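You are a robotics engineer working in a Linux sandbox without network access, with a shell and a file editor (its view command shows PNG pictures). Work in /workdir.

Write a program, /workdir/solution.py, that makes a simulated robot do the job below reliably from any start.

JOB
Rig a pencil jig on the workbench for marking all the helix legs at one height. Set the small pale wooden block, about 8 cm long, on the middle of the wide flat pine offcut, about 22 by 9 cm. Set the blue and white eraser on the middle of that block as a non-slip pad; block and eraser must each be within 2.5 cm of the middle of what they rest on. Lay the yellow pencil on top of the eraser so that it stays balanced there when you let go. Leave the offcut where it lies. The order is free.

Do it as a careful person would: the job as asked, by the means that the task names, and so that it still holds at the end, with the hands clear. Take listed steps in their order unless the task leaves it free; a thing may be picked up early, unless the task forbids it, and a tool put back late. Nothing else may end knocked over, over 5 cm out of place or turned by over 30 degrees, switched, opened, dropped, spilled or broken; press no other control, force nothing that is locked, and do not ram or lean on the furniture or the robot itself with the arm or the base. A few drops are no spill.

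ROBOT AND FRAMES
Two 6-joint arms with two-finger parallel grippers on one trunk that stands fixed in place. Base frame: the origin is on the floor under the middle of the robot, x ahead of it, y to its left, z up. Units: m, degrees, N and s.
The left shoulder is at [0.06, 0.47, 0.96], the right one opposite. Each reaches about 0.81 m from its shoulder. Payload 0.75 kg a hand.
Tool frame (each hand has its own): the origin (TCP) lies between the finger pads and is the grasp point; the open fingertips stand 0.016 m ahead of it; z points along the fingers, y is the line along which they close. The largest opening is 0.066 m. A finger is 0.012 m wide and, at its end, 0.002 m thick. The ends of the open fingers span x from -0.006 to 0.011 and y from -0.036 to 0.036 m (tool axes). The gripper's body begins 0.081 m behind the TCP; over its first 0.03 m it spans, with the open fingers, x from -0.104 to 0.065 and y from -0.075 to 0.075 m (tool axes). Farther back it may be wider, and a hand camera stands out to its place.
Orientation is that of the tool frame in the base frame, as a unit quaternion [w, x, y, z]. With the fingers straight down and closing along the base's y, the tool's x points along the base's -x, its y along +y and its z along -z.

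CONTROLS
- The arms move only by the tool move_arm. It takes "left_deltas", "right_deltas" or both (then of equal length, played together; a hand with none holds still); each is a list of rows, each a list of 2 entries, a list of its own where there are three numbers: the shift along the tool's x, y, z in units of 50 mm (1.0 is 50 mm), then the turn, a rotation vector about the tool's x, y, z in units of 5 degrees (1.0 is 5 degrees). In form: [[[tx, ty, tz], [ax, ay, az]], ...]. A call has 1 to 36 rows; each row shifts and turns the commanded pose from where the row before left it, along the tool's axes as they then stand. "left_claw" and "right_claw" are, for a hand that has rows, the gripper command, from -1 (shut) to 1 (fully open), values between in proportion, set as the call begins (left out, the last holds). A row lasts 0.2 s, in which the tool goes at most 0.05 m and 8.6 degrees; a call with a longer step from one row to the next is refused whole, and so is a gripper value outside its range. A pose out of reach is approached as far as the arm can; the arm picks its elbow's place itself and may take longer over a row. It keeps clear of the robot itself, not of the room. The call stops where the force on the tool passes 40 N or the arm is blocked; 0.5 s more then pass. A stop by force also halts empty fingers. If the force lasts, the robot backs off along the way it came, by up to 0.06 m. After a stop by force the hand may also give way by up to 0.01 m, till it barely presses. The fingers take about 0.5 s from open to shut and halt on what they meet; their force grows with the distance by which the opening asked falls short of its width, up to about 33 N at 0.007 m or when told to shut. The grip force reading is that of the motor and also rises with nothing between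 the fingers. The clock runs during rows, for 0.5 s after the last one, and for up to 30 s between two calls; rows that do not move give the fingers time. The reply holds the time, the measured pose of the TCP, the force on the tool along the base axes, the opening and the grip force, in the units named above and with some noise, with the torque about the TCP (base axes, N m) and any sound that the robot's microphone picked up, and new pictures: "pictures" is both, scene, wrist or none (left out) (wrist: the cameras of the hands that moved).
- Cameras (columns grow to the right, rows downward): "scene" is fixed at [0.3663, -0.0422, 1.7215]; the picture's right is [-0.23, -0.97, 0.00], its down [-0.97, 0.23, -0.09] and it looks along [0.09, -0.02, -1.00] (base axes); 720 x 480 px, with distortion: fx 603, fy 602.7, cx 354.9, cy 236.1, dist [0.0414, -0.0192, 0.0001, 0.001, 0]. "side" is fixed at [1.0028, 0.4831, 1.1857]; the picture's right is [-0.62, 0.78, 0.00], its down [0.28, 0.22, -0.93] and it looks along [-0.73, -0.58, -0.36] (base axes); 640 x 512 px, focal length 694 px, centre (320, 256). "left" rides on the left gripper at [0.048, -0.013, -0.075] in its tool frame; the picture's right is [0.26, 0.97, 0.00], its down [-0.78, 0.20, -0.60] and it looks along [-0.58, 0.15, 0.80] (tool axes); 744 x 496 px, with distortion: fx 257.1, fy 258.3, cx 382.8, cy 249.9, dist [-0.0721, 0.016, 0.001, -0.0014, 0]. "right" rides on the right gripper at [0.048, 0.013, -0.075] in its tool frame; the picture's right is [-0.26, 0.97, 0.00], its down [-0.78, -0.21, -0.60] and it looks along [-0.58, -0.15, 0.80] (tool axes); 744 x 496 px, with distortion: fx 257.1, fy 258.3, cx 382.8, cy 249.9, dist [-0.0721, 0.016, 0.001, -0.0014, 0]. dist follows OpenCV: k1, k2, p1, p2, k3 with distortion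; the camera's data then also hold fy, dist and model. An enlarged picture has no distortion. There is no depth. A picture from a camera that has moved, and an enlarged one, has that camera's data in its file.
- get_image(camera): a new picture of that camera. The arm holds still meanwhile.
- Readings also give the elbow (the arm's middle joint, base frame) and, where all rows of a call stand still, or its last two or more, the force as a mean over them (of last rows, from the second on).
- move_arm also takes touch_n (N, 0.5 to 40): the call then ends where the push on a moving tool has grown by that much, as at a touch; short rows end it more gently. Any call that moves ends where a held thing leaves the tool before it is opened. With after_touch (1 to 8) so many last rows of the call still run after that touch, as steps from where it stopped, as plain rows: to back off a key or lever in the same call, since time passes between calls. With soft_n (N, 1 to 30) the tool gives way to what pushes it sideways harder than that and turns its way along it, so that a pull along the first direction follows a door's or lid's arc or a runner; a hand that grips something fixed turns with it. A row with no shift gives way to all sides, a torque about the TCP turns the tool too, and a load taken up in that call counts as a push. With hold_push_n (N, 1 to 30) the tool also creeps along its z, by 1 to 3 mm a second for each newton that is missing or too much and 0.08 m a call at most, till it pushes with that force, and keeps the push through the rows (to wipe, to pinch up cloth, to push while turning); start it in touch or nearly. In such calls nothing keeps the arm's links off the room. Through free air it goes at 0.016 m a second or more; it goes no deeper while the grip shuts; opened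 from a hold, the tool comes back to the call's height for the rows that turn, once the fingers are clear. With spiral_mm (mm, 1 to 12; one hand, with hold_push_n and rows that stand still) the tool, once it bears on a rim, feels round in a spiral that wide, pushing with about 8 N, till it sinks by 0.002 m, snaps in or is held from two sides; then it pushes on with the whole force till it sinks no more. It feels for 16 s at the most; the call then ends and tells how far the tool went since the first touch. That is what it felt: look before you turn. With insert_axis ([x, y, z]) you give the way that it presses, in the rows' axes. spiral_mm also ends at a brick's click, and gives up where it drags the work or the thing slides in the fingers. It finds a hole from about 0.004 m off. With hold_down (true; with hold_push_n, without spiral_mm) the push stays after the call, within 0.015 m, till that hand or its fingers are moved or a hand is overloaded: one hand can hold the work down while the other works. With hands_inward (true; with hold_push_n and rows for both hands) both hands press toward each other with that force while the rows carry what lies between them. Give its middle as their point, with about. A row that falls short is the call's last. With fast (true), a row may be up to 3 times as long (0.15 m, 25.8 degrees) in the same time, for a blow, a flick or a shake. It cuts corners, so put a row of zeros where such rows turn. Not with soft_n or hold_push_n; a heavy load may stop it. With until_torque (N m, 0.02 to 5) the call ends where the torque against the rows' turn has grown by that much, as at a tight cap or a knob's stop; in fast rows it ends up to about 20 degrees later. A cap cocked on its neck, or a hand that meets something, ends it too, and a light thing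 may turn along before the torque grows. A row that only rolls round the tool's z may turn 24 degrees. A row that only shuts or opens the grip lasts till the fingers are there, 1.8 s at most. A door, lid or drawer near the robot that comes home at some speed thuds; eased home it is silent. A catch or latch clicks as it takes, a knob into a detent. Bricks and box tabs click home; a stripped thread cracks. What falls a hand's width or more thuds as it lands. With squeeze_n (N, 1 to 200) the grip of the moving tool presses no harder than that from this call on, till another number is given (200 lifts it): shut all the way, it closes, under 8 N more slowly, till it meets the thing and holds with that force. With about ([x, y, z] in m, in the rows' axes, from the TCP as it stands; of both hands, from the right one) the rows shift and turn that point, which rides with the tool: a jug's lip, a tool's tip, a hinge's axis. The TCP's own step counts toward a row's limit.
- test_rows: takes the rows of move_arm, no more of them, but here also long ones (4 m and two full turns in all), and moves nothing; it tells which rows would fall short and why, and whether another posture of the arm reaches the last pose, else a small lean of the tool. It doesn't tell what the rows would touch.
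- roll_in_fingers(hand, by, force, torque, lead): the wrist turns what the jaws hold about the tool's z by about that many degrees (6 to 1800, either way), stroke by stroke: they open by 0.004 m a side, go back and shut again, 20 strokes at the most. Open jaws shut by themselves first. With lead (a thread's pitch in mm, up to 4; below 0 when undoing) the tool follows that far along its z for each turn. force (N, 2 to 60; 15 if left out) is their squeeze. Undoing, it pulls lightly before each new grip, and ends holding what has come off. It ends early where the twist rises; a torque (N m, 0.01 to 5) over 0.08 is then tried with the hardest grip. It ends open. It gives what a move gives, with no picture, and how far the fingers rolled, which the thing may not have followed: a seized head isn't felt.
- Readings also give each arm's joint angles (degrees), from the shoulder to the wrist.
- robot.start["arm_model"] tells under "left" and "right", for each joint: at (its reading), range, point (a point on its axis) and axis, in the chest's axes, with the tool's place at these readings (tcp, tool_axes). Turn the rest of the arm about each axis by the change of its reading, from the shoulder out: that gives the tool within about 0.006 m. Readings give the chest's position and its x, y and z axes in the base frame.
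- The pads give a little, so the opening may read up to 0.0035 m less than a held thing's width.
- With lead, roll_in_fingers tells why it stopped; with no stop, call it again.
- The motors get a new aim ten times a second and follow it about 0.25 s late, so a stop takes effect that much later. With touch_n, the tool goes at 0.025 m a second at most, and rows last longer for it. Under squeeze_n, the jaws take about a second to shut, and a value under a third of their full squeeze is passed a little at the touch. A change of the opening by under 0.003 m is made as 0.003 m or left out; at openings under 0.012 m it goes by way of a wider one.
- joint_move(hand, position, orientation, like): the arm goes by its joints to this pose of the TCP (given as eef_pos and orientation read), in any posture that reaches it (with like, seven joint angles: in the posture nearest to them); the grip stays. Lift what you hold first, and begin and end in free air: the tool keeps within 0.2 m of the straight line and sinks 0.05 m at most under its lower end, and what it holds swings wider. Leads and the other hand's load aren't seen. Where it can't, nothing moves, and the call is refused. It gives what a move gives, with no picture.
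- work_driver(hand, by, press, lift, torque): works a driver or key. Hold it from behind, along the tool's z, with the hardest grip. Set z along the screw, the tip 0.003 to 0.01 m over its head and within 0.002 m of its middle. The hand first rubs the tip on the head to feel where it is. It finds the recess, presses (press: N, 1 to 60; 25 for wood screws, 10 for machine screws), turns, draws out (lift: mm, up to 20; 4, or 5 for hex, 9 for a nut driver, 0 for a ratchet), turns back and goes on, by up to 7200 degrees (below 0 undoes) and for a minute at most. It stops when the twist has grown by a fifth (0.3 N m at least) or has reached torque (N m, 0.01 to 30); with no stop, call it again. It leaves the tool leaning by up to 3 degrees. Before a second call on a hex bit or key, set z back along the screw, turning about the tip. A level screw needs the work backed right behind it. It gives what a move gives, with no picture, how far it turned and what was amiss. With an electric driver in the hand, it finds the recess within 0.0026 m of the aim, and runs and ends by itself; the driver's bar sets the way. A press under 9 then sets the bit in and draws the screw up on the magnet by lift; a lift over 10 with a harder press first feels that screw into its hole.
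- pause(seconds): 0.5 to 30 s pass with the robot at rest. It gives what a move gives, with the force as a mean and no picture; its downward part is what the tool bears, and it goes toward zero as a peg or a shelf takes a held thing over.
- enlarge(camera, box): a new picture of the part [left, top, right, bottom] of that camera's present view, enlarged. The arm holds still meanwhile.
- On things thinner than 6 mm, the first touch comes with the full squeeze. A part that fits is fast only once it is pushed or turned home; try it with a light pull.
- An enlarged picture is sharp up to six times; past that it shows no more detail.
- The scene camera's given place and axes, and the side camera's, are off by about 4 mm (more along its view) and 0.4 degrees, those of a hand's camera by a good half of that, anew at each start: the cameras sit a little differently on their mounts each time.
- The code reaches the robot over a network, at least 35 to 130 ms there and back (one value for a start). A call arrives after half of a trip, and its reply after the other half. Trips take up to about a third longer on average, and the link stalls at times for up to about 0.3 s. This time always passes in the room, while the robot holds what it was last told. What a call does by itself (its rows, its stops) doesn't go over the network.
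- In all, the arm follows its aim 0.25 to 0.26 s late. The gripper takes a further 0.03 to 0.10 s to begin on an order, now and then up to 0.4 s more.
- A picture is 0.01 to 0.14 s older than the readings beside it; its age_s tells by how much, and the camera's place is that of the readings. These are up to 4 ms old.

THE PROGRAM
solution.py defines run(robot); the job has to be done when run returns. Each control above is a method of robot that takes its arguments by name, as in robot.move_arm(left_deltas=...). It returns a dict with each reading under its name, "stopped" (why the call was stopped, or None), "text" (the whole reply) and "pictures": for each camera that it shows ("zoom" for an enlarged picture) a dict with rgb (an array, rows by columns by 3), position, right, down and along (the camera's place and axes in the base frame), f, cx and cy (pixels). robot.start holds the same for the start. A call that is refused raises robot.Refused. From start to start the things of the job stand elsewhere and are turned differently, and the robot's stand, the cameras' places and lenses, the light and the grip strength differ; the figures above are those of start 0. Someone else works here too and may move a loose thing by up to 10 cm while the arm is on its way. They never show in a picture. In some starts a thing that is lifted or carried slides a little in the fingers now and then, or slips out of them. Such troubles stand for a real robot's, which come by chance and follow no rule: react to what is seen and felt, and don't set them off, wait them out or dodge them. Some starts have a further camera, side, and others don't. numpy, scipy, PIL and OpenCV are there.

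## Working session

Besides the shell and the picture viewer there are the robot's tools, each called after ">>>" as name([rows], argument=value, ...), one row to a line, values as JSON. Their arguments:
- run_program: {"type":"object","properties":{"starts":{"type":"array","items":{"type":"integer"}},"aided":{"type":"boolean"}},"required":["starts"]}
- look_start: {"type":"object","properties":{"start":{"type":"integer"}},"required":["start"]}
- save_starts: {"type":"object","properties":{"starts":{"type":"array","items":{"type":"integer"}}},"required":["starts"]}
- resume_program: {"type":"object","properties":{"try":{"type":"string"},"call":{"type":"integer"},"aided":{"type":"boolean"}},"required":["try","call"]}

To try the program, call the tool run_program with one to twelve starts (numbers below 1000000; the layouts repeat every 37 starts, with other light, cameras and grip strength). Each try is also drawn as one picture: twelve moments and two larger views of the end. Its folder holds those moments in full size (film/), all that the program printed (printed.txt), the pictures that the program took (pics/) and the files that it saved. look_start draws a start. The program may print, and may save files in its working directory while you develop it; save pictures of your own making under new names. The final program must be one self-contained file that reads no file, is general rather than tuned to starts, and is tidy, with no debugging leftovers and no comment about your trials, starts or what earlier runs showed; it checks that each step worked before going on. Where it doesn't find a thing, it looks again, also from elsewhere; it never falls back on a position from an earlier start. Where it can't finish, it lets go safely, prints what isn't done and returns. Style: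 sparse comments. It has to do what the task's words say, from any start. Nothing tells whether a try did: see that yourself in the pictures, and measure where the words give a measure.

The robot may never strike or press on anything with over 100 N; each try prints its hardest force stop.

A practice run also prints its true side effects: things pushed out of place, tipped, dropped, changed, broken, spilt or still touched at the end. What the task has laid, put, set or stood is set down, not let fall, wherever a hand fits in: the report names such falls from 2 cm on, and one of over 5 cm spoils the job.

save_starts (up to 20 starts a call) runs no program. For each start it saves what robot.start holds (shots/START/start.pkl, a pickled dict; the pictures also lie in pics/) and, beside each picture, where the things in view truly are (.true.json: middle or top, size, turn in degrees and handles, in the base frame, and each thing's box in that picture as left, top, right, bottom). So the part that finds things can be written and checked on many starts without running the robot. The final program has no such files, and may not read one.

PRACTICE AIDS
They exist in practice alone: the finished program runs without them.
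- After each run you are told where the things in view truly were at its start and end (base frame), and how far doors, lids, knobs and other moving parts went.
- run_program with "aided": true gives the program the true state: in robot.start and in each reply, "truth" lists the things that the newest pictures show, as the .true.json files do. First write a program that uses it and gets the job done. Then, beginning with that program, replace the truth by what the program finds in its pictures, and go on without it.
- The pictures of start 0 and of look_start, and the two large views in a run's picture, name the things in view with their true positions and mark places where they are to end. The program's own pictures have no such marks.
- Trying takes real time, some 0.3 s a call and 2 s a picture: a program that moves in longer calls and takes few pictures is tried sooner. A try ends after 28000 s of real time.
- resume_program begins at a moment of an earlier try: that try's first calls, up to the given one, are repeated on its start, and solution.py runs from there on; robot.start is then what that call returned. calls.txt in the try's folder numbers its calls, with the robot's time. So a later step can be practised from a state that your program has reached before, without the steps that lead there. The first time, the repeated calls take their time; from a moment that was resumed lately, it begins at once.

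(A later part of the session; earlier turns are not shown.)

```bash
cd /workdir; cat src/10_vision.py
```

```text
# ---------------------------------------------------------------- fitting outlines to pictures

SLEEVE_LENGTH, SLEEVE_SHIFT = 0.038, -0.010
YELLOW_LENGTH, PENCIL_RADIUS = 0.142, 0.0037
PALE, BLUE, YELLOW, FAINT = range(4)
EDGE_GAINS = np.array([[11.0, 2.5, 2.5, 18.0, 0.15], [2.5, 0.0, 0.0, 3.0, 0.0],
                       [-2.5, 0.0, 0.0, -4.0, 0.0], [0.0, 0.0, 4.0, 0.0, 1.0]], np.float32)
WORK_AREA = (0.34, 0.84, -0.50, 0.58)


def plane_grid(cell, z):
    x0, x1, y0, y1 = WORK_AREA
    x, y = np.meshgrid(np.arange(x0, x1, cell), np.arange(y0, y1, cell), indexing="ij")
    return np.stack([x, y, np.full_like(x, z)], -1)


def edge_likeness(light, blue, tint, kinds):
    """From -1 to 1: how well inward steps in brightness and blueness, at this blueness, suit each kind of edge."""
    gains = EDGE_GAINS[kinds]
    x = gains[..., 0] * blue + gains[..., 1] * light + gains[..., 2] * np.abs(light)
    x = x * np.clip(gains[..., 3] * (tint + blue / 2) + gains[..., 4], 0.1, 1.0)
    return x / (1 + np.abs(x))


class View:
    """A picture with its camera, as brightness and colour ratios relative to the bench."""

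    def __init__(self, picture):
        self.position = np.array(picture["position"], float)
        self.axes = np.array([picture["right"], picture["down"], picture["along"]], float)
        self.focal = np.array([picture["f"], picture.get("fy", picture["f"])], float)
        self.middle = np.array([picture["cx"], picture["cy"]], float)
        self.dist = np.zeros(5) if picture.get("dist") is None else np.array(picture["dist"], float)
        rgb = np.asarray(picture["rgb"], np.float32)[..., :3] + 12
        self.shape = rgb.shape[:2]
        self.colour = np.log(np.dstack([rgb.mean(axis=2), rgb[..., 2] / rgb[..., 1], rgb[..., 0] / rgb[..., 1]]))
        smooth = cv2.GaussianBlur(self.colour, (0, 0), 0.8)
        pixels = self.project(plane_grid(0.005, BENCH_Z)[12:72].reshape(-1, 3))
        pixels = pixels[self.inside(pixels)]
        samples = self.sample(smooth, pixels) if len(pixels) > 50 else smooth[::8, ::8].reshape(-1, 3)
        bench = np.median(samples[samples[:, 0] > np.percentile(samples[:, 0], 85) - 0.4], axis=0)
        self.colour -= bench
        self.light, self.blue, self.red = np.moveaxis(smooth - bench, 2, 0)
        self.sleeve = (self.blue - self.red > np.maximum(0.56, 0.3 - 0.5 * self.light)) & (self.red < -0.15) & (self.light > -1.6)
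        self.yellow = (self.blue < -0.28) & (np.abs(self.red) < 0.2) & (self.light > -0.9)
        self.hidden = np.zeros(self.shape, bool)
        self.slopes = {}

    @staticmethod
    def grown(mask, pixels):
        kernel = cv2.getStructuringElement(cv2.MORPH_ELLIPSE, (2 * pixels + 1,) * 2)
        return cv2.dilate(mask.astype(np.uint8), kernel) > 0

    def hide(self, mask, margin):
        self.hidden |= self.grown(mask, margin)
        self.slopes = {}

    def hide_fingers(self):
        dark = (self.light < -0.85) & (self.blue > -0.3) & ~self.grown(self.sleeve, 2)
        self.hide(~self.grown(~dark, 2), 5)

    def project(self, points):
        c = (points - self.position) @ self.axes.T
        depth = np.maximum(c[..., 2], 1e-4)
        x, y = np.clip(c[..., 0] / depth, -9, 9), np.clip(c[..., 1] / depth, -9, 9)
        k1, k2, p1, p2, k3 = self.dist
        r = np.minimum(x * x + y * y, 4.0)
        gain = 1 + r * (k1 + r * (k2 + r * k3))
        x, y = x * gain + 2 * p1 * x * y + p2 * (r + 2 * x * x), y * gain + 2 * p2 * x * y + p1 * (r + 2 * y * y)
        return np.stack([x, y], -1) * self.focal + self.middle

    def silhouette(self, thing, margin):
        corners = np.array([(x, y, z) for x in np.linspace(-1, 1, 9) for y in (-1, 1) for z in (-1, 1)])
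        pixels = self.project(thing.world(corners * (thing.size / 2 + margin)))
        return cv2.fillConvexPoly(np.zeros(self.shape, np.uint8), cv2.convexHull(pixels.astype(np.int32)), 1) > 0

    def inside(self, pixels, border=2):
        return np.all((pixels >= border) & (pixels <= np.array(self.shape[::-1]) - 1 - border), axis=-1)

    @staticmethod
    def sample(image, pixels, outside=0.0):
        count = pixels[..., 0].size
        table = np.zeros((count // 1024 + 1, 1024, 2), np.float32)
        table.reshape(-1, 2)[:count] = pixels.reshape(-1, 2)
        values = cv2.remap(image.astype(np.float32, copy=False), table, None, cv2.INTER_LINEAR, borderValue=(outside,) * 4)
        return values.reshape(-1, *image.shape[2:])[:count].reshape(pixels.shape[:-1] + image.shape[2:])

    def slope(self, blur):
        """Gradients of brightness and blueness as step heights; blueness; and how much isn't hidden."""
        if blur not in self.slopes:
            weight = (~self.hidden).astype(np.float32)[..., None]
            cover = np.maximum(cv2.GaussianBlur(weight, (0, 0), blur)[..., None], 1e-3)
            smooth = cv2.GaussianBlur(np.clip(self.colour[..., :2], -0.9, 0.9) * weight, (0, 0), blur) / cover
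            down, right = np.gradient(smooth, axis=(0, 1))
            steps = np.dstack([right, down]) * weight * np.float32(2.5 * np.hypot(blur, 1.0))
            self.slopes[blur] = steps, np.dstack([smooth[..., 1], weight])
        return self.slopes[blur]

    def evidence(self, pixels, normals, kinds, blur, expected=0.0):
        steps, levels = (self.sample(image, pixels) for image in self.slope(blur))
        light = steps[..., 0] * normals[..., 0] + steps[..., 2] * normals[..., 1]
        blue = steps[..., 1] * normals[..., 0] + steps[..., 3] * normals[..., 1]
        return edge_likeness(light, blue, levels[..., 0], kinds) - expected * levels[..., 1]


def box_edges(box, eye):
    """Edges of a box that face the eye: both ends, a point on their inner side, and whether top or outline."""
    half, seen = box.size / 2, box.local(eye)
    for along in range(3):
        a, b = [axis for axis in range(3) if axis != along]
        for sa in (-1, 1):
            for sb in (-1, 1):
                facing = (sa * seen[a] > half[a], sb * seen[b] > half[b])
                if any(facing):
                    ends = np.zeros((2, 3))
                    ends[:, along], ends[:, a], ends[:, b] = (-half[along], half[along]), sa * half[a], sb * half[b]
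                    top = b == 2 and sb == 1 and facing[1]
                    inner = ends.mean(axis=0) * ([0, 0, 1] if top else 0.0)
                    yield box.world(ends), box.world(inner), top, not all(facing)


def sleeve_of(eraser):
    return replace(eraser, centre=eraser.world(np.array([SLEEVE_SHIFT, 0, 0])), size=np.r_[SLEEVE_LENGTH, eraser.size[1:]])


def model_edges(thing, eye):
    """The edges by which a thing is known: both ends, a point on their inner side, kind and weight."""
    if thing.name == "pencil":
        ends = thing.world(np.array([[-0.5, 0, 0], [0.5, 0, 0]]) * YELLOW_LENGTH)
        across = np.cross(ends[1] - ends[0], thing.centre - eye)
        across *= PENCIL_RADIUS / np.linalg.norm(across)
        for sign in (-1, 1):
            yield ends + sign * across, thing.centre, YELLOW, 1.0
        for end in ends:
            yield end + np.outer([-0.6, 0.6], across), thing.centre, YELLOW, 2.0
    elif thing.name == "eraser":
        for ends, inner, top, outline in box_edges(sleeve_of(thing), eye):
            lengthwise = np.ptp(thing.local(ends)[:, 0]) > SLEEVE_LENGTH / 2
            if outline if lengthwise else top:
                yield ends, inner, BLUE, 1.5
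        length = thing.size[0] / 2 - SLEEVE_SHIFT - SLEEVE_LENGTH / 2 - 0.001
        white = replace(thing, centre=thing.world(np.array([SLEEVE_SHIFT + (SLEEVE_LENGTH + length) / 2, 0, 0])),
                        size=np.r_[length, thing.size[1:] - 0.001])
        for ends, inner, top, _ in box_edges(white, eye):
            if top and white.local(ends)[:, 0].max() > 0:
                yield ends, inner, PALE, 0.7
    else:
        for ends, inner, top, _ in box_edges(replace(thing, size=thing.size - [0.001, 0.001, 0.0]), eye):
            yield ends, inner, PALE if top else FAINT, 1.0 if top else 0.4


def behind(points, eye, thing):
    """Which points the thing hides from the eye."""
    start, ray = thing.local(eye), thing.local(points) - thing.local(eye)
    ray = np.where(np.abs(ray) < 1e-9, 1e-9, ray)
    half = thing.size / 2 + [0.0015, 0.0015, 0.0]
    near, far = np.sort([(-half - start) / ray, (half - start) / ray], axis=0)
    return (near.max(axis=1) < far.min(axis=1)) & (near.max(axis=1) < 0.995)


def doubts(things, camera=(0.0, 0.0)):
    """Covariance of the camera's turn and shift, and of each thing's place, height and yaw."""
    sigmas = np.r_[[np.radians(camera[0])] * 3, [camera[1]] * 3,
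                   np.ravel([(place, place, height, np.radians(yaw)) for place, height, yaw in things])]
    return np.diag(sigmas ** 2 + 1e-12)


class Fit:
    """Fits known things to a picture, letting each of them and the camera's pose vary within their doubts."""

    def __init__(self, view, things, covariance, mean=0.0, pivot=np.zeros(3), screens=()):
        self.view, self.things, self.pivot = view, things, pivot
        self.screens = list(things) + list(screens)
        self.mean, self.spread = mean, np.linalg.cholesky(covariance)
        self.state = np.zeros(len(covariance))
        self.information = np.eye(len(covariance))
        self.outline()

    def values(self, states=None):
        return self.mean + (self.state if states is None else states) @ self.spread.T

    def covariance(self):
        return self.spread @ np.linalg.solve(self.information, self.spread.T)

    def outline(self):
        """Points along the edges that are in sight at the present state."""
        eye = self.turn().T @ (self.view.position - self.pivot - self.values()[3:6]) + self.pivot
        rows, number = [np.zeros((0, 9))], 0
        for index, thing in enumerate(self.things):
            for ends, inner, kind, weight in model_edges(thing, eye):
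                line = np.linspace(ends[0], ends[1], 200)[8:-8]
                pixels = self.view.project(self.place(self.state[None], line, np.full(len(line), index))[0])
                seen = self.view.inside(pixels, -25)
                for other in self.screens:
                    if other is not thing:
                        seen &= ~behind(line, eye, other)
                tangent = np.gradient(pixels, axis=0)
                run = np.cumsum(np.linalg.norm(tangent, axis=1) * seen)
                number += 1
                if run[-1] < 1.5:
                    continue
                count = int(np.clip(run[-1] / 5, 2, 14))
                pick = np.searchsorted(run, (np.arange(count) + 0.5) / count * run[-1])
                normals = tangent[pick, ::-1] * [1, -1] / np.linalg.norm(tangent[pick], axis=1)[:, None]
                step = line[pick] + 0.02 * (inner - line[pick])
                inward = self.view.project(self.place(self.state[None], step, np.full(count, index))[0]) - pixels[pick]
                normals *= np.sign((normals * inward).sum())
                rows.append(np.c_[line[pick], normals, np.tile([kind, weight, index, number], (count, 1))])
        rows = np.vstack(rows)
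        self.points, self.normals, self.weights = rows[:, :3], rows[:, 3:5], rows[:, 6]
        self.kinds, self.owners, self.edges = rows[:, [5, 7, 8]].astype(int).T

    def place(self, states, points, owners):
        """Where points of the things lie in the frame in which the camera's pose was read, for each state."""
        values = self.values(states)
        own = values[:, 6:].reshape(len(states), -1, 4)[:, owners]
        arms = points - np.array([thing.centre for thing in self.things])[owners]
        sin, cos = np.sin(own[..., 3:]), np.cos(own[..., 3:])
        moved = points + own[..., :3] + sin * np.cross(UP, arms) + (cos - 1) * arms * [1, 1, 0]
        turns = Rotation.from_rotvec(values[:, :3]).as_matrix()
        return (moved - self.pivot) @ np.swapaxes(turns, 1, 2) + self.pivot + values[:, None, 3:6]

    def pixels(self, states):
        return self.view.project(self.place(states, self.points, self.owners))

    def score(self, states, blur):
        evidence = self.view.evidence(self.pixels(states), self.normals, self.kinds, blur, expected=0.2)
        return evidence @ self.weights - 0.5 * (states ** 2).sum(axis=1)

    def settle(self, states, windows):
        """Gauss-Newton steps toward the best edge within each window (pixels) along the normals."""
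        unit = np.eye(len(self.state))
        for window in windows:
            nudged = self.pixels(np.vstack([states[0], states[0] + 0.01 * unit]))
            jacobian = ((nudged[1:] - nudged[0]) * self.normals).sum(axis=-1).T / 0.01
            offsets = np.linspace(-window, window, 15)
            probes = self.pixels(states)[:, :, None] + offsets[:, None] * self.normals[:, None]
            evidence = self.view.evidence(probes, self.normals[:, None], self.kinds[:, None], 2.0 if window > 5 else 1.0)
            pull = np.exp(25 * (evidence - 0.12 * (offsets / window) ** 2))
            gap = (pull * offsets).sum(axis=-1) / pull.sum(axis=-1)
            trust = strength = np.clip(evidence.max(axis=-1) - 0.1, 0, 1) ** 2 * self.weights
            for _ in range(3):
                weighted = trust[:, :, None] * jacobian
                normal = np.swapaxes(weighted, 1, 2) @ jacobian
                change = np.linalg.solve(normal + unit, (np.einsum("kmi,km->ki", weighted, gap) - states)[..., None])[..., 0]
                trust = strength / (1 + ((gap - change @ jacobian.T) / (0.25 * window)) ** 2)
            states = states + change
        self.information = unit + 0.2 * normal[0]
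        return states

    def solve(self, tries=0):
        if not len(self.points):
            return self
        states = self.state[None]
        if tries:
            random = np.random.default_rng(0)
            for spread, blur, keep in ((1.0, 8.0, 64), (0.35, 4.0, 64), (0.15, 4.0, 16)):
                cloud = states[random.integers(len(states), size=tries)] + spread * random.normal(size=(tries, len(self.state)))
                cloud = np.vstack([states, cloud])
                scores = np.concatenate([self.score(part, blur) for part in np.array_split(cloud, tries // 250 + 1)])
                states = cloud[np.argsort(-scores)[:keep]]
                if spread == 1.0:
                    states = self.settle(np.vstack([states, self.state]), (14, 10))
            states = self.settle(np.vstack([states, self.state]), (10, 7))
        states = self.settle(states, (5, 3.5))
        self.state = states[self.score(states, 1.0).argmax()]
        self.outline()
        if len(self.points):
            self.state = self.settle(self.state[None], (5, 3.5, 2.5))[0]
        return self

    def quality(self, index=0):
        """How well a thing's clear edges show; not a number where too few of them are in sight."""
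        if not len(self.points):
            return np.nan
        pixels = self.pixels(self.state[None])[0]
        probes = pixels[:, None] + np.array([-1.0, 0.0, 1.0])[:, None] * self.normals[:, None]
        evidence = self.view.evidence(probes, self.normals[:, None], self.kinds[:, None], 1.0).max(axis=1)
        shown = self.view.inside(pixels) & (self.view.sample(self.view.grown(self.view.hidden, 2), pixels) < 0.5)
        usable = shown & (self.owners == index) & (self.kinds != FAINT)
        if len(np.unique(self.edges[usable])) < 2 or usable.sum() < 6:
            return np.nan
        return float(np.average(evidence[usable], weights=self.weights[usable]))

    def turn(self):
        return Rotation.from_rotvec(self.values()[:3]).as_matrix()

    def thing(self, index=0):
        """A thing as it lies in the frame in which the camera's pose was read."""
        thing = self.things[index]
        centre, ahead = self.place(self.state[None], thing.world(np.array([[0, 0, 0], [0.01, 0, 0]])), [index] * 2)[0]
        return replace(thing, centre=centre, yaw=thing.yaw + wrap(bearing(ahead - centre) - thing.yaw))

    def as_read(self, point):
        return self.turn() @ (point - self.pivot) + self.pivot + self.values()[3:6]
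```

```bash
cd /workdir; cat src/20_survey.py; cat dev/build.py dev/debug_tail.py
```

```text
# ---------------------------------------------------------------- finding the things

CELL = 0.002
SEEN = 0.3


def overhead(view, image, z, outside=0.0):
    """The picture laid out on a level plane, rows along x and columns along y."""
    return view.sample(image, view.project(plane_grid(CELL, z)), outside)


def cell_position(cells, z):
    cells = np.asarray(cells, float)
    return np.concatenate([cells * CELL + WORK_AREA[::2], np.full_like(cells[..., :1], z)], -1)


def patches(mask, z, bridge):
    """Middle, yaw, length and width of each patch of an overhead mask, largest first."""
    count, labels = cv2.connectedComponents(View.grown(mask, bridge).astype(np.uint8))
    found = [np.argwhere(mask & (labels == label)) for label in range(1, count)]
    for cells in sorted(found, key=len, reverse=True)[:6]:
        if len(cells) >= 20:
            middle, sides, yaw = cv2.minAreaRect(cells.astype(np.float32))
            yield cell_position(middle, z), yaw + 90 * (sides[1] > sides[0]), max(sides) * CELL, min(sides) * CELL


def pencil_guesses(view):
    size = np.array(SIZES["pencil"])
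    z = BENCH_Z + size[2] / 2
    for middle, yaw, length, width in patches(overhead(view, view.yellow, z) > 0.4, z, 4):
        if 0.06 < length < 0.2 and width < 0.02:
            missing = max(YELLOW_LENGTH - length, 0.0) / 2
            for shift in (0.0,) if missing < 0.006 else (0.0, -missing, missing):
                yield Thing("pencil", middle + shift * turn_z(yaw)[:, 0], yaw, size)


def eraser_guesses(view):
    flat = np.array(SIZES["eraser"])
    z = BENCH_Z + flat[2]
    for middle, yaw, length, width in patches(overhead(view, view.sleeve, z) > 0.4, z, 5):
        if 0.02 < length < 0.065 and width < 0.045:
            for size in (flat, flat[[0, 2, 1]]):
                for turned in yaw + np.array([0, 180] if length > 1.4 * width else [0, 90, 180, 270]):
                    yield Thing("eraser", middle - SLEEVE_SHIFT * turn_z(turned)[:, 0] - size[2] / 2 * UP, turned, size)


def wood_guesses(view, name, offcut, least):
    """The likeliest place for a pale top face of this thing's size that isn't part of something larger."""
    size = np.array(SIZES[name])
    z = BENCH_Z + size[2]
    colour = cv2.GaussianBlur(overhead(view, np.clip(view.colour[..., :2], -0.9, 0.9), z, -0.9), (0, 0), 1.2)
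    unseen = ~view.inside(view.project(plane_grid(CELL, z)))
    covered = View.grown(unseen | (overhead(view, view.hidden, z) > 0.1), 1)
    pale = (colour[..., 1] > 0.035) & (colour[..., 0] > -0.6) & ~covered
    foreign = pale & ~View.grown(covered, 2) | unseen
    filled = np.where(covered & ~unseen, 0.8, pale).astype(np.float32)
    if offcut:
        own = overhead(view, view.silhouette(offcut, 0.0), z) > 0.5
        foreign &= ~View.grown(own, 2)
        covered |= View.grown(own, 2) & View.grown(~own, 3)
    maps = np.dstack([*np.gradient(colour * 4, axis=(0, 1)), colour[..., 1], covered, filled, foreign]).astype(np.float32)
    centres = 2 * np.argwhere(cv2.blur(filled, (int(0.7 * size[1] / CELL),) * 2)[::2, ::2] > 0.7)
    if not len(centres):
        return

    def read(offsets):
        cells = centres + np.round(offsets[..., None, :2] / CELL).astype(int)
        return np.moveaxis(maps[np.clip(cells[..., 0], 0, len(maps) - 1), np.clip(cells[..., 1], 0, maps.shape[1] - 1)], -1, 0)

    outward = np.array([[1.0, 0, 0], [0, 1, 0], [-1, 0, 0], [0, -1, 0]])
    rim = (outward[:, None] + np.linspace(-0.8, 0.8, 6)[:, None] * np.roll(outward, 1, axis=0)[:, None]) * size / 2
    yaws, scores = np.linspace(0, 180, int(size[0] / 0.0036), endpoint=False), []
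    for yaw in yaws:
        points, normals = rim @ turn_z(yaw).T, (outward @ turn_z(yaw).T)[:, None]
        light_x, blue_x, light_y, blue_y, tint, hidden = read(points)[:6]
        nx, ny = -normals[..., :1], -normals[..., 1:2]
        likeness = edge_likeness(light_x * nx + light_y * ny, blue_x * nx + blue_y * ny, tint, PALE)
        sides = np.where(hidden, 0.1, likeness).mean(axis=1)
        inside, beyond = read(0.6 * points[:, ::2])[6].mean(axis=(0, 1)), read(points[:, 1:5] + 0.012 * normals)[7].mean(axis=1)
        scores.append((sides.mean(axis=0) + 0.5 * sides.min(axis=0)) * inside * (1 - 0.8 * beyond.max(axis=0)))
    turn, index = np.unravel_index(np.argmax(scores), np.shape(scores))
    log("  guess", name, round(float(np.max(scores)), 2))
    if np.max(scores) > least:
        yield Thing(name, cell_position(centres[index], z) - size[2] / 2 * UP, yaws[turn], size)


def rested(thing, eye, others):
    """A thing whose top face is seen, slid along the line of sight till the others or the bench bear it."""
    def on_level(z):
        top = np.r_[thing.centre[:2], thing.top]
        return top + (eye - top) * (z + thing.size[2] - top[2]) / (eye[2] - top[2]) - thing.size[2] / 2 * UP

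    for other in sorted(others, key=lambda other: -other.top):
        if other.name != "pencil" and other.distance(on_level(other.top), 2) < 0:
            return replace(thing, centre=on_level(other.top), pitch=0.0, rests_on=other.name)
    return replace(thing, centre=on_level(BENCH_Z), pitch=0.0, rests_on="bench")


def propped(thing, others):
    """The thing with one end raised, where it lies across the edge of something higher."""
    along = np.linspace(-0.5, 0.5, 41) * thing.size[0]
    line = thing.world(np.outer(along, [1, 0, 0]))
    floor = np.full(len(line), thing.foot)
    for other in others:
        if other.name != "pencil":
            floor = np.where(other.distance(line, 2) < -0.002, np.maximum(floor, other.top), floor)
    if floor.max() < thing.foot + 0.005:
        return thing
    slopes = np.linspace(-0.8, 0.8, 161)
    heights = (floor - np.outer(slopes, along)).max(axis=1)
    lowest = heights.argmin()
    return replace(thing, centre=thing.centre + (heights[lowest] - thing.foot) * UP,
                   pitch=np.degrees(np.arctan(slopes[lowest])), rests_on="an edge")


def sleeve_match(view, eraser):
    """How well the blue near an eraser agrees with where its sleeve would be, from 0 to 1."""
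    sleeve = view.silhouette(sleeve_of(eraser), -0.0005) & ~view.hidden
    blue = (view.blue > 0.3) & (view.red < -0.13) & view.silhouette(eraser, 0.015) & view.grown(view.sleeve, 2) & ~view.hidden
    return (sleeve & blue).sum() / max((sleeve | blue).sum(), 1)


def best_fit(view, guesses, below, expected=None):
    """The best fitting guess, set down on what lies below it; None if none is good enough."""
    best, found = -np.inf, None
    for guess in [*guesses, *filter(None, [expected])]:
        fit = Fit(view, [rested(guess, view.position, below)], doubts([(0.003, 0.0, 4.0)])).solve(tries=150)
        merit = fit.quality() + (0.06 if guess is expected else 0.0)
        if guess.name == "eraser":
            merit += sleeve_match(view, fit.thing()) - (0.1 if guess.size[2] > SIZES["eraser"][2] else 0.0)
        ends = view.project(fit.thing().world(np.outer([-0.4, 0.4], [guess.size[0], 0, 0])))
        if fit.quality() > SEEN and merit > best and view.inside(ends).all():
            best, found = merit, propped(rested(fit.thing(), view.position, below), below)
    log("  find", found and found.name, round(best, 2))
    return found


def view_without(picture, *things):
    view = View(picture)
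    for thing in filter(None, things):
        view.hide(view.silhouette(thing, 0.0005), 1)
    return view


def block_beneath(eraser, eye, offcut):
    size = np.array(SIZES["block"])
    stack = rested(replace(eraser, centre=eraser.centre - size[2] / 2 * UP, size=eraser.size + size[2] * UP), eye, [offcut])
    if stack.rests_on == "offcut":
        return replace(stack, name="block", centre=stack.centre - eraser.size[2] / 2 * UP, size=size)
    return None


def find_all(picture, known, expected):
    """The known things, completed by those that this picture shows."""
    things = dict(known)

    def add(name, view, guesses):
        below = [things[other] for other in list(SIZES)[:list(SIZES).index(name)] if things.get(other)]
        things[name] = things.get(name) or best_fit(view, guesses, below, expected.get(name) if name == "eraser" else None)

    whole = View(picture)
    pencil = best_fit(whole, pencil_guesses(whole), [])
    under_pencil = view_without(picture, pencil)
    eraser = best_fit(under_pencil, eraser_guesses(whole), [], expected.get("eraser"))
    wood = view_without(picture, pencil, eraser)
    add("offcut", wood, wood_guesses(wood, "offcut", None, 0.45))

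    # From above, the block hardly shows once the eraser lies on it.
    last_block = expected.get("block")
    capped = eraser and last_block and rested(eraser, whole.position, [last_block]).rests_on == "block"
    add("block", wood, wood_guesses(wood, "block", things["offcut"], 0.75 if capped else 0.45))
    if eraser and things["offcut"] and not things["block"]:
        things["block"] = last_block if capped else block_beneath(eraser, whole.position, things["offcut"])
    add("eraser", under_pencil, eraser_guesses(whole))
    add("pencil", whole, pencil_guesses(whole))
    return {name: thing for name, thing in things.items() if thing}


def room_map(view, things):
    """A function that tells how far points are from the bench's edge and from clutter on it."""
    light, blue, red = (overhead(view, image, BENCH_Z, -9.0) for image in (view.light, view.blue, view.red))
    bare = (light > -0.8) & (np.abs(blue) < 0.12) & (np.abs(red) < 0.09)
    for thing in things.values():
        bare |= overhead(view, view.silhouette(thing, 0.004), BENCH_Z) > 0.5
    room = cv2.distanceTransform((~View.grown(~View.grown(bare, 3), 3)).astype(np.uint8), cv2.DIST_L2, 5) * CELL
    return lambda points: View.sample(room, (points[..., :2] - WORK_AREA[::2])[..., ::-1] / CELL)
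import glob,sys,re
src=''.join(open(f).read() for f in sorted(glob.glob('/workdir/src/*.py')))
if sys.argv[1]=='debug': src+=open('/workdir/dev/debug_tail.py').read()
else: src=re.sub(r'(?m)^ +log(_\w+)?\(.*\n','',src)
compile(src,'solution.py','exec')
open('/workdir/solution.py','w').write(src);print(len(src.split('\n')),'lines')

import pickle as _pickle
np.set_printoptions(suppress=True, precision=4, linewidth=220)
_NOW = [0.0, 0]
_TRUTH = {}
_REC = []
def log(*a): print("[%d %.0f]" % (_NOW[1], _NOW[0]), *a)
def _truth(things):
    th = {}
    for t in things or []:
        n = {'pine offcut': 'offcut', 'riser block': 'block', 'eraser': 'eraser', 'pencil': 'pencil'}.get(t['name'])
        if n and not (n == 'pencil' and t['size'][0] < 0.17 and t['centre'][0] > 0.75): th[n] = t
    return th
def log_survey(things):
    out = []
    for n, t in things.items():
        e = ((t.centre - _TRUTH[n]['centre']) * 1000).round().astype(int).tolist() if n in _TRUTH else ''
        out.append(f"{n} {t.centre.round(3)} {t.yaw:.0f} on {t.rests_on} {e}")
    log("SURVEY", " | ".join(out))
def log_look(sight, name):
    f = sight.fit; v = f.values(); arm = sight.arm
    _REC[-1]['fit'] = dict(pixels=f.pixels(f.state[None])[0] if len(f.points) else [], prior=f.pixels(0 * f.state[None])[0] if len(f.points) else [], hidden=np.packbits(f.view.hidden),
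                           things=[vars(t) for t in f.things], mean=f.mean, spread=f.spread, pivot=f.pivot, values=v, name=name, holding=arm.holding)
    held = ''
    if arm.holding in _TRUTH:
        t = _TRUTH[arm.holding]; held = f"held {(turn_z(heading_of(arm.axes)).T @ (np.array(t['centre']) - arm.position) * 1000).round(1)} {np.round(t['size'], 3)}"
    log("LOOK", name, "rot", np.degrees(v[:3]).round(1), "t", (v[3:6] * 1000).round(1), " ".join(f"{t.name[:3]} {f.quality(i):.2f}" for i, t in enumerate(f.things)), held)
def log_truth(robot, arm):
    if 'truth' in robot.start:
        robot.get_image(camera=arm.side)
        if arm.holding in _TRUTH: log("  true before release", arm.holding, _TRUTH[arm.holding]['centre'], _TRUTH[arm.holding]['size'])
class Recorder:
    def __init__(self, robot):
        self._r = robot; self.start = robot.start; self.Refused = robot.Refused
    def __getattr__(self, name):
        f = getattr(self._r, name)
        def call(**kw):
            r = f(**kw)
            _NOW[:] = r.get('time', _NOW[0]), _NOW[1] + 1
            e = {k: v for k, v in r.items() if k not in ('pictures', 'text')}
            e['pictures'] = {c: {k: v for k, v in p.items() if k != 'rgb'} for c, p in (r.get('pictures') or {}).items()}
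            e['call'] = name; e['kw'] = kw
            if e['pictures']: _TRUTH.clear(); _TRUTH.update(_truth(r.get('truth')))
            if r.get('stopped'): log("STOPPED", r['stopped'])
            for line in r.get('text', '').split('\n'):
                if any(w in line.lower() for w in ('sound', 'hear', 'thud', 'microph', 'short')): log("TEXT", line)
            _REC.append(e)
            return r
        return call
_run = run
_print = print
import sys as _sys
_LOG = []
def print(*a):
    line = " ".join(str(x) for x in a); _LOG.append(line)
    if not line.startswith("[") or any(w in line for w in ("STOPPED", "TEXT")): _print(line)
def run(robot):
    try: _run(Recorder(robot))
    finally:
        _pickle.dump(_REC, open('log.pkl', 'wb')); open('log.txt', 'w').write("\n".join(_LOG) + "\n")
```

```bash
cd /workdir; ls runs/007_start6; cat runs/007_start6/printed.txt | head -40; grep -v -E "lower|ease|  go|guess|find" runs/007_start6/log.txt | cut -c1-260 | head -70
```

```text
calls.txt
film
film.png
log.pkl
log.txt
pics
printed.txt
solution.py
[112 145] STOPPED stopped in row 6 (left hand): the held thing left the tool; the commanded pose is now the measured one
Trying again: the eraser isn't in the fingers.
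Trying again: there is no way to take the eraser.
Trying again: there is no way to take the eraser.
Trying again: there is no way to take the eraser.
Trying again: there is no way to take the eraser.
Trying again: there is no way to take the eraser.
Trying again: there is no way to take the eraser.
Trying again: there is no way to take the eraser.
Trying again: there is no way to take the eraser.
Trying again: there is no way to take the eraser.
Trying again: there is no way to take the eraser.
Trying again: there is no way to take the eraser.
Not done.
[3 7] SURVEY offcut [0.515 0.219 0.81 ] 3 on bench [-3, 2, 1] | block [0.497 0.111 0.819] 0 on bench [-2, 3, 0] | eraser [ 0.502 -0.134  0.806] 361 on bench [-1, 5, 0] | pencil [0.471 0.335 0.804] -0 on bench [-3, 1, 1]
[3 7] PLAN block left heading 0 skew 0 tilt 19 0.066 -> [0.5153 0.2191 0.819 ] -15.0 True cost 0.2
[6 14] LOOK block rot [-3.  -1.3  0. ] t [-3.9 -8.7  4.7] off 0.68 era nan pen 0.65 blo 0.73 
[8 17] LOOK block rot [-2.9 -1.4  0.2] t [-4.  -9.6  4.1] off 0.68 era nan pen 0.67 blo 0.70 
[10 19] LOOK block rot [-2.8 -1.6  0.3] t [-4.6 -9.5  3.5] off 0.67 era nan pen 0.66 blo 0.58 
[12 22] LOOK block rot [-2.8 -1.6  0.2] t [-4.7 -9.5  3.2] off 0.66 era nan pen 0.66 blo 0.52 
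[17 26]   contact None
[18 29]   grip 0.0374 [-1.3 -0.4 -3.5]
[21 32] LOOK offcut rot [-2.4 -1.9  0.5] t [-1.4 -5.5  5.1] off 0.76 era nan pen 0.56 held [  7.1   6.7 -10.4] [0.076 0.038 0.038]
[23 34] LOOK offcut rot [-2.5 -2.   0.5] t [-1.6 -5.6  4.6] off 0.73 era nan pen 0.59 held [  7.1   6.7 -11.2] [0.076 0.038 0.038]
[34 44]   contact -4.1
[41 53] SURVEY offcut [0.515 0.219 0.81 ] 3 on bench [-3, 2, 1] | block [0.52  0.216 0.838] 163 on offcut [-3, 2, 0] | eraser [ 0.502 -0.135  0.806] 361 on bench [-1, 4, 0] | pencil [0.471 0.335 0.804] -0 on bench [-3, 1, 1]
[41 53] PLAN eraser right heading 1 skew 0 tilt 22 0.056 -> [0.43 0.   0.8 ] 90.0 False cost 6.4
[44 61] LOOK eraser rot [0.4 0.7 0.1] t [ 0.7 -3.5 -2.6] off 0.70 blo nan pen nan era 0.63 
[46 64] LOOK eraser rot [0.5 0.7 0.1] t [ 0.5 -4.1 -3.2] off nan blo nan pen nan era 0.61 
[48 66] LOOK eraser rot [0.4 0.5 0.1] t [ 0.3 -4.1 -3.8] off nan blo nan pen nan era 0.59 
[50 68] LOOK eraser rot [0.5 0.4 0.1] t [ 0.4 -4.  -4.5] off nan blo nan pen nan era 0.56 
[57 74]   contact 4.6
[65 82]   grip 0.0211 [-1.9  2.8  6.5]
[68 89] LOOK None rot [ 0.9  1.3 -0.8] t [0.6 0.6 0.6] off nan blo 0.70 pen 0.69 held [  4.9  -0.1 -18.4] [0.062 0.022 0.012]
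[70 92] LOOK None rot [ 2.1 -2.3 -1.3] t [-2.3 -6.2 -9.3] off 0.81 blo 0.68 pen 0.70 held [  4.6   0.1 -17.7] [0.062 0.022 0.012]
[79 101]   contact 11.9
[87 114] SURVEY offcut [0.515 0.219 0.81 ] 3 on bench [-3, 2, 1] | block [0.52  0.216 0.838] 163 on offcut [-3, 2, 0] | eraser [0.431 0.004 0.806] 91 on bench [0, 2, 0] | pencil [0.471 0.335 0.804] -0 on bench [-3, 1, 1]
[87 114] PLAN eraser left heading -89 skew 0 tilt 22 0.056 -> [0.5204 0.2159 0.857 ] -22.5 True cost 0.1
[90 122] LOOK eraser rot [-1.7 -0.5  0.7] t [ 0.7 -2.2 10.1] off nan blo nan pen nan era 0.63 
[92 125] LOOK eraser rot [-1.9 -1.5  1.2] t [-2.  -2.3  8.5] off nan blo nan pen nan era 0.62 
[94 127] LOOK eraser rot [-2.1 -1.3  1.2] t [-1.6 -2.1  6.9] off nan blo nan pen nan era 0.60 
[96 129] LOOK eraser rot [-2.1 -1.   1.3] t [-1.3 -1.9  5.9] off nan blo nan pen nan era 0.60 
[106 137]   contact -2.1
[111 143]   grip 0.0211 [ 2.3  0.6 -1.5]
[112 145] STOPPED stopped in row 6 (left hand): the held thing left the tool; the commanded pose is now the measured one
Trying again: the eraser isn't in the fingers.
[115 152] SURVEY offcut [0.516 0.219 0.81 ] 3 on bench [-2, 2, 1] | block [0.52  0.216 0.838] 163 on offcut [-3, 2, 0] | eraser [0.434 0.007 0.806] 92 on bench [-1, 2, 0] | pencil [0.471 0.335 0.804] -0 on bench [-3, 1, 1]
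[115 152] PLAN eraser left heading -88 skew 0 tilt 22 0.056 -> [0.5204 0.2159 0.857 ] -22.5 True cost 0.1
[119 162] LOOK eraser rot [-1.6 -0.5  1.1] t [ 0.9 -1.6  9.9] off nan blo nan pen nan era 0.63 
[121 165] LOOK eraser rot [-1.8 -1.5  1.4] t [-1.6 -1.8  8.4] off nan blo nan pen nan era 0.62 
[123 167] LOOK eraser rot [-1.9 -1.2  1.5] t [-1.4 -2.1  7.1] off nan blo nan pen nan era 0.60 
[125 169] LOOK eraser rot [-1.9 -1.4  1.5] t [-1.4 -1.9  6.5] off nan blo nan pen nan era 0.57 
[134 176]   contact -2.6
[138 182]   grip 0.0211 [ 2.1 -2.5 -2.2]
[141 188] LOOK block rot [-2.6 -2.4  0.6] t [-2.2 -3.3  5.9] off 0.76 blo 0.60 pen 0.53 held [  5.2   5.8 -19. ] [0.062 0.022 0.012]
[143 190] LOOK block rot [-2.8 -2.4  0.7] t [-2.5 -3.5  5.4] off 0.74 blo 0.67 pen 0.52 held [  6.1   6.2 -19.1] [0.062 0.022 0.012]
[151 197]   contact -0.8
[165 211] SURVEY offcut [0.516 0.219 0.81 ] 3 on bench [-2, 2, 1] | block [0.52  0.216 0.838] 163 on offcut [-3, 3, 0] | eraser [0.523 0.211 0.863] 156 on block [-3, 2, 0] | pencil [0.471 0.335 0.804] -0 on bench [-3, 1, 1]
[165 211] PLAN pencil left heading -0 skew 0 tilt 19 0.036 -> [0.5231 0.2105 0.869 ] -22.5 True cost 0.1
[168 218] LOOK pencil rot [-2.5 -3.3  0.3] t [-1.9 -4.   2.9] off 0.72 blo 0.68 era 0.58 pen 0.65 
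[170 221] LOOK pencil rot [-2.5 -3.5  0.4] t [-0.9 -4.9  2.8] off 0.69 blo 0.67 era nan pen 0.64 
[172 224] LOOK pencil rot [-2.4 -3.4  0.5] t [-0.6 -5.2  3.7] off 0.56 blo nan era nan pen 0.62 
[174 226] LOOK pencil rot [-2.3 -3.1  0.4] t [-0.5 -5.5  3.8] off nan blo nan era nan pen 0.62 
[181 232]   contact -1.7
[183 236]   grip 0.0067 [-0.1 -4.1 -1.6]
[186 240] LOOK eraser rot [-2.3 -2.   1.2] t [-0.9 -4.2  5.4] off 0.71 blo 0.55 era 0.62 held [  2.9   5.8 -18.5] [0.18  0.008 0.007]
[188 242] LOOK eraser rot [-2.3 -2.2  1.3] t [-1.4 -4.5  5.2] off 0.72 blo 0.36 era nan held [  2.3   6.5 -17.7] [0.18  0.008 0.007]
[197 251]   contact -2.6
[204 259] SURVEY offcut [0.516 0.219 0.81 ] 3 on bench [-2, 2, 1] | block [0.521 0.216 0.838] 163 on offcut [-3, 2, 0] | eraser [0.486 0.148 0.806] 165 on bench [-2, 1, 0] | pencil [0.515 0.157 0.814] 167 on an edge [-1, 4, 1]
Trying again: there is no way to take the eraser.
[205 259] SURVEY offcut [0.516 0.219 0.81 ] 3 on bench [-2, 2, 1] | block [0.521 0.216 0.838] 164 on offcut [-3, 2, 0] | eraser [0.486 0.149 0.806] 164 on bench [-2, 2, 0] | pencil [0.515 0.157 0.814] 167 on an edge [-1, 4, 1]
Trying again: there is no way to take the eraser.
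[206 259] SURVEY offcut [0.516 0.219 0.81 ] 3 on bench [-2, 2, 1] | block [0.521 0.216 0.838] 164 on offcut [-3, 2, 0] | eraser [0.486 0.149 0.806] 163 on bench [-2, 2, 0] | pencil [0.514 0.157 0.814] 167 on an edge [-2, 4, 1]
Trying again: there is no way to take the eraser.
[207 259] SURVEY offcut [0.516 0.219 0.81 ] 3 on bench [-2, 2, 1] | block [0.521 0.216 0.838] 164 on offcut [-3, 2, 0] | eraser [0.486 0.149 0.806] 163 on bench [-2, 2, 0] | pencil [0.515 0.157 0.814] 167 on an edge [-1, 4, 1]
Trying again: there is no way to take the eraser.
[208 259] SURVEY offcut [0.516 0.219 0.81 ] 3 on bench [-2, 2, 1] | block [0.521 0.216 0.838] 164 on offcut [-3, 2, 0] | eraser [0.486 0.149 0.806] 163 on bench [-2, 2, 0] | pencil [0.515 0.157 0.814] 167 on an edge [-1, 4, 1]
Trying again: there is no way to take the eraser.
[209 259] SURVEY offcut [0.516 0.219 0.81 ] 3 on bench [-2, 2, 1] | block [0.521 0.216 0.838] 163 on offcut [-3, 2, 0] | eraser [0.486 0.149 0.806] 162 on bench [-2, 2, 0] | pencil [0.515 0.157 0.814] 167 on an edge [-1, 4, 1]
Trying again: there is no way to take the eraser.
[210 259] SURVEY offcut [0.516 0.219 0.81 ] 3 on bench [-2, 2, 1] | block [0.521 0.216 0.838] 163 on offcut [-3, 2, 0] | eraser [0.486 0.149 0.806] 162 on bench [-2, 2, 0] | pencil [0.515 0.157 0.814] 167 on an edge [-1, 4, 1]
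Trying again: there is no way to take the eraser.
[211 259] SURVEY offcut [0.516 0.219 0.81 ] 3 on bench [-2, 2, 1] | block [0.521 0.216 0.838] 163 on offcut [-3, 2, 0] | eraser [0.486 0.149 0.806] 162 on bench [-2, 2, 0] | pencil [0.515 0.157 0.814] 167 on an edge [-1, 4, 1]
Trying again: there is no way to take the eraser.
```

```bash
cd /workdir; cat runs/007_start7/printed.txt | head -40; grep -v -E "lower|ease|  go|guess|find" runs/007_start7/log.txt | cut -c1-260 | head -100
```

```text
[65 86] STOPPED stopped in row 8 (right hand): the held thing left the tool; the commanded pose is now the measured one
Trying again: the eraser isn't in the fingers.
Trying again: the eraser isn't where it was.
[141 195] STOPPED stopped in row 5 (left hand): the held thing left the tool; the commanded pose is now the measured one
Trying again: the eraser isn't in the fingers.
Trying again: there is no way to take the eraser.
Trying again: there is no way to take the eraser.
Trying again: there is no way to take the eraser.
Trying again: there is no way to take the eraser.
Trying again: there is no way to take the eraser.
Trying again: there is no way to take the eraser.
Trying again: there is no way to take the eraser.
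Trying again: there is no way to take the eraser.
Trying again: there is no way to take the eraser.
Not done.
[3 7] SURVEY offcut [0.518 0.154 0.81 ] 11 on bench [-1, -1, 1] | block [ 0.521 -0.01   0.819] 0 on bench [-1, 0, 0] | eraser [ 0.487 -0.08   0.806] 361 on bench [-1, -1, 0] | pencil [0.557 0.366 0.804] 2 on bench [-1, -2, 1]
[3 7] PLAN block left heading -10 skew -10 tilt 40 0.066 -> [0.5183 0.154  0.819 ] 22.5 True cost 4.7
[6 15] LOOK block rot [ 2.1 -0.5 -1.7] t [2.3 2.  0.2] off 0.68 era 0.75 pen nan blo 0.63 
[8 18] LOOK block rot [ 2.1 -0.7 -1.9] t [ 1.5  2.4 -0. ] off 0.68 era 0.70 pen nan blo 0.54 
[10 20] LOOK block rot [ 2.1 -0.9 -2. ] t [ 1.2  2.1 -0.3] off 0.69 era 0.66 pen nan blo 0.49 
[12 22] LOOK block rot [ 2.1 -1.1 -2.1] t [ 1.   2.2 -0.2] off 0.72 era 0.65 pen nan blo 0.63 
[15 25]   contact None
[16 27]   grip 0.0374 [ 2.6 -2.6  1.6]
[19 31] LOOK offcut rot [ 2.  -0.3 -2. ] t [2.3 2.9 1.4] off 0.77 era nan pen 0.67 held [  1.3   0.4 -12. ] [0.076 0.038 0.038]
[21 33] LOOK offcut rot [ 2.  -0.3 -2. ] t [3.  2.8 1.4] off 0.74 era nan pen 0.67 held [  1.1   1.  -12.5] [0.076 0.038 0.038]
[29 41]   contact 2.0
[43 57] SURVEY offcut [0.518 0.154 0.81 ] 11 on bench [-1, -1, 1] | block [0.516 0.155 0.838] 24 on offcut [-1, -1, 0] | eraser [ 0.488 -0.08   0.806] 361 on bench [0, -1, 0] | pencil [0.557 0.366 0.804] 2 on bench [-1, -2, 1]
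[43 57] PLAN eraser right heading 1 skew 0 tilt 22 0.056 -> [0.43 0.   0.8 ] 90.0 False cost 6.6
[46 66] LOOK eraser rot [ 2.1  2.5 -1.5] t [ 0.9 -2.4 -1.6] off 0.70 blo 0.70 pen nan era 0.61 
[48 69] LOOK eraser rot [ 2.   2.7 -1.5] t [ 1.6 -3.5 -1.1] off nan blo nan pen nan era 0.58 
[50 71] LOOK eraser rot [ 1.9  2.4 -1.5] t [ 1.4 -3.8 -1.4] off nan blo nan pen nan era 0.56 
[52 73] LOOK eraser rot [ 2.   2.4 -1.5] t [ 1.1 -3.8 -1. ] off nan blo nan pen nan era 0.54 
[60 80]   contact -0.7
[64 84]   grip 0.0212 [-0.3  1.7 -0.2]
[65 86] STOPPED stopped in row 8 (right hand): the held thing left the tool; the commanded pose is now the measured one
Trying again: the eraser isn't in the fingers.
[68 92] SURVEY offcut [0.518 0.154 0.81 ] 11 on bench [-1, -1, 1] | block [0.516 0.155 0.838] 24 on offcut [-1, -1, 0] | eraser [ 0.484 -0.075  0.806] 36 on bench [0, -1, 0] | pencil [0.557 0.366 0.804] 2 on bench [-1, -2, 1]
[68 92] PLAN eraser right heading 36 skew 0 tilt 22 0.056 -> [0.43 0.   0.8 ] 90.0 False cost 6.5
[72 102] LOOK eraser rot [ 2.4  1.9 -1.6] t [ 2.2 -1.2  1.6] off 0.72 blo nan pen nan era 0.60 
[74 105] LOOK eraser rot [ 2.4  1.8 -1.8] t [ 3.2 -1.7  0.5] off 0.73 blo nan pen nan era 0.00 
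Trying again: the eraser isn't where it was.
[77 111] SURVEY offcut [0.518 0.154 0.81 ] 11 on bench [-1, -1, 1] | block [0.516 0.155 0.838] 24 on offcut [-1, -1, 0] | eraser [ 0.479 -0.132  0.806] 40 on bench [-1, -1, 0] | pencil [0.557 0.366 0.804] 2 on bench [-1, -2, 1]
[77 111] PLAN eraser right heading 40 skew 0 tilt 22 0.056 -> [0.43 0.   0.8 ] 90.0 False cost 6.5
[80 118] LOOK eraser rot [ 2.4  1.4 -1.9] t [ 1.8 -0.8  2. ] off 0.73 blo nan pen nan era 0.60 
[82 122] LOOK eraser rot [ 2.5  1.3 -2.1] t [ 3.2 -1.9  1.3] off 0.74 blo nan pen nan era 0.59 
[84 124] LOOK eraser rot [ 2.1  1.3 -2.2] t [ 3.3 -2.1  1.9] off nan blo nan pen nan era 0.58 
[86 126] LOOK eraser rot [ 2.2  0.8 -2.2] t [ 3.5 -2.1  1. ] off nan blo nan pen nan era 0.56 
[94 134]   contact 0.0
[100 139]   grip 0.0212 [-0.5  2.4  0.1]
[103 145] LOOK None rot [ 2.6  1.6 -1.3] t [1.2 1.7 3.5] off 0.72 blo nan pen 0.63 held [  0.6   0.5 -22.5] [0.062 0.022 0.012]
[105 148] LOOK None rot [ 2.5  1.8 -1.8] t [2.4 1.5 2.6] off 0.71 blo nan pen 0.62 held [  0.3   1.3 -23. ] [0.062 0.022 0.012]
[113 156]   contact 5.3
[125 172] SURVEY offcut [0.518 0.154 0.81 ] 11 on bench [-1, -1, 1] | block [0.516 0.155 0.838] 24 on offcut [-1, -1, 0] | eraser [0.431 0.001 0.806] 92 on bench [0, -1, 0] | pencil [0.557 0.366 0.804] 2 on bench [-1, -2, 1]
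[125 172] PLAN eraser left heading -88 skew 0 tilt 22 0.056 -> [0.5162 0.1548 0.857 ] 22.5 True cost 0.4
[128 181] LOOK eraser rot [ 2.  -0.5 -1.4] t [-0.4  5.3  1.6] off nan blo nan pen nan era 0.63 
[130 183] LOOK eraser rot [ 1.7 -0.8 -1.6] t [-1.   6.  -0.1] off nan blo nan pen nan era 0.63 
[132 185] LOOK eraser rot [ 1.6 -0.8 -1.6] t [-1.3  6.2 -1.2] off nan blo nan pen nan era 0.62 
[134 187] LOOK eraser rot [ 1.5 -0.5 -1.7] t [-1.1  6.1 -1.7] off nan blo nan pen nan era 0.61 
[138 191]   contact 0.0
[140 193]   grip 0.0209 [ 0.4 -2.8  3.7]
[141 195] STOPPED stopped in row 5 (left hand): the held thing left the tool; the commanded pose is now the measured one
Trying again: the eraser isn't in the fingers.
[144 202] SURVEY offcut [0.518 0.154 0.81 ] 11 on bench [-1, -1, 1] | block [0.516 0.155 0.838] 24 on offcut [-1, -1, 0] | eraser [0.428 0.003 0.806] 91 on bench [0, -1, 0] | pencil [0.557 0.366 0.804] 2 on bench [-1, -2, 1]
[144 202] PLAN eraser left heading -89 skew -0 tilt 22 0.056 -> [0.5162 0.1548 0.857 ] 22.5 True cost 0.3
[147 211] LOOK eraser rot [ 2.  -1.1 -2.1] t [-1.5  5.4  1.1] off nan blo nan pen nan era 0.63 
[149 214] LOOK eraser rot [ 1.7 -1.1 -2.6] t [-1.4  6.3 -0.3] off nan blo nan pen nan era 0.63 
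[151 216] LOOK eraser rot [ 1.5 -1.  -2.6] t [-1.4  6.5 -1.1] off nan blo nan pen nan era 0.62 
[153 218] LOOK eraser rot [ 1.4 -0.7 -2.6] t [-1.3  6.1 -1.4] off nan blo nan pen nan era 0.60 
[161 224]   contact -0.6
[170 233]   grip 0.0212 [ 1.5 -1.5  1.4]
[173 241] LOOK block rot [ 1.9 -0.2 -2.1] t [ 1.9  3.2 -0.2] off 0.74 blo 0.63 pen 0.66 held [  4.7  -0.7 -18.5] [0.062 0.022 0.012]
[175 243] LOOK block rot [ 1.9 -0.1 -2.1] t [ 2.4  3.1 -0.9] off 0.74 blo 0.59 pen 0.66 held [  5.   -0.6 -19.2] [0.062 0.022 0.012]
[180 248]   contact 4.5
[193 263] SURVEY offcut [0.519 0.154 0.81 ] 11 on bench [0, -1, 1] | block [0.516 0.155 0.838] 24 on offcut [-1, -1, 0] | eraser [0.518 0.159 0.863] 203 on block [0, -1, 0] | pencil [0.557 0.366 0.804] 2 on bench [-1, -2, 1]
[193 263] PLAN pencil left heading 2 skew 0 tilt 19 0.036 -> [0.5178 0.1593 0.869 ] 22.5 True cost 0.1
[196 270] LOOK pencil rot [ 1.8  0.2 -2.5] t [ 1.6  2.9 -1.9] off 0.70 blo nan era nan pen 0.66 
[198 273] LOOK pencil rot [ 2.2  0.2 -2.4] t [0.2 2.1 0.2] off 0.69 blo nan era nan pen 0.64 
[200 275] LOOK pencil rot [ 2.4  0.3 -2.3] t [-0.3  2.3  0.7] off 0.70 blo nan era nan pen 0.61 
[202 277] LOOK pencil rot [ 2.6  0.2 -2.3] t [-0.8  2.6  1.4] off 0.70 blo nan era nan pen 0.60 
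[209 283]   contact -2.1
[211 285]   grip 0.0067 [-0.1 -2.2 -2.1]
[214 291] LOOK eraser rot [ 1.7 -0.2 -2.2] t [ 1.7  2.6 -0.2] off 0.74 blo 0.55 era nan held [  3.9  -0.6 -16.2] [0.18  0.008 0.007]
[216 293] LOOK eraser rot [ 1.5 -0.2 -2.1] t [ 2.   2.8 -0.2] off 0.72 blo 0.46 era 0.61 held [  3.7  -0.4 -16.4] [0.18  0.008 0.007]
[224 301]   contact -1.1
[233 311] SURVEY offcut [0.518 0.154 0.81 ] 11 on bench [-1, -1, 1] | block [0.517 0.153 0.838] 23 on offcut [-1, -1, 0] | eraser [0.509 0.179 0.83 ] 200 on offcut [0, -2, 0] | pencil [0.509 0.174 0.845] 23 on eraser [-1, -2, 1]
Trying again: there is no way to take the eraser.
[235 311] SURVEY offcut [0.518 0.154 0.81 ] 11 on bench [-1, -1, 1] | block [0.517 0.153 0.838] 23 on offcut [-1, -1, 0] | eraser [0.509 0.178 0.83 ] 199 on offcut [0, -3, 0] | pencil [0.509 0.174 0.845] 23 on eraser [-1, -2, 1]
Trying again: there is no way to take the eraser.
[237 311] SURVEY offcut [0.518 0.154 0.81 ] 11 on bench [-1, -1, 1] | block [0.517 0.153 0.838] 23 on offcut [-1, -1, 0] | eraser [0.509 0.178 0.83 ] 199 on offcut [0, -3, 0] | pencil [0.509 0.174 0.845] 23 on eraser [-1, -2, 1]
Trying again: there is no way to take the eraser.
[239 311] SURVEY offcut [0.518 0.154 0.81 ] 11 on bench [-1, -1, 1] | block [0.517 0.153 0.838] 23 on offcut [-1, -1, 0] | eraser [0.509 0.178 0.83 ] 199 on offcut [0, -3, 0] | pencil [0.509 0.174 0.845] 23 on eraser [-1, -2, 1]
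Trying again: there is no way to take the eraser.
[241 311] SURVEY offcut [0.518 0.154 0.81 ] 11 on bench [-1, -1, 1] | block [0.517 0.153 0.838] 23 on offcut [-1, -1, 0] | eraser [0.51  0.178 0.83 ] 199 on offcut [1, -3, 0] | pencil [0.509 0.174 0.845] 23 on eraser [-1, -2, 1]
Trying again: there is no way to take the eraser.
[243 311] SURVEY offcut [0.518 0.154 0.81 ] 11 on bench [-1, -1, 1] | block [0.517 0.153 0.838] 23 on offcut [-1, -1, 0] | eraser [0.509 0.178 0.83 ] 199 on offcut [0, -3, 0] | pencil [0.509 0.174 0.845] 23 on eraser [-1, -2, 1]
Trying again: there is no way to take the eraser.
[245 311] SURVEY offcut [0.518 0.154 0.81 ] 11 on bench [-1, -1, 1] | block [0.517 0.153 0.838] 23 on offcut [-1, -1, 0] | eraser [0.509 0.178 0.83 ] 199 on offcut [0, -3, 0] | pencil [0.509 0.174 0.845] 23 on eraser [-1, -2, 1]
Trying again: there is no way to take the eraser.
[247 311] SURVEY offcut [0.518 0.154 0.81 ] 11 on bench [-1, -1, 1] | block [0.517 0.153 0.838] 23 on offcut [-1, -1, 0] | eraser [0.51  0.178 0.83 ] 199 on offcut [1, -3, 0] | pencil [0.509 0.174 0.845] 23 on eraser [-1, -2, 1]
Trying again: there is no way to take the eraser.
[249 311] SURVEY offcut [0.518 0.154 0.81 ] 11 on bench [-1, -1, 1] | block [0.517 0.153 0.838] 23 on offcut [-1, -1, 0] | eraser [0.509 0.179 0.83 ] 200 on offcut [0, -2, 0] | pencil [0.509 0.174 0.845] 23 on eraser [-1, -2, 1]
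Trying again: there is no way to take the eraser.
Not done.
```

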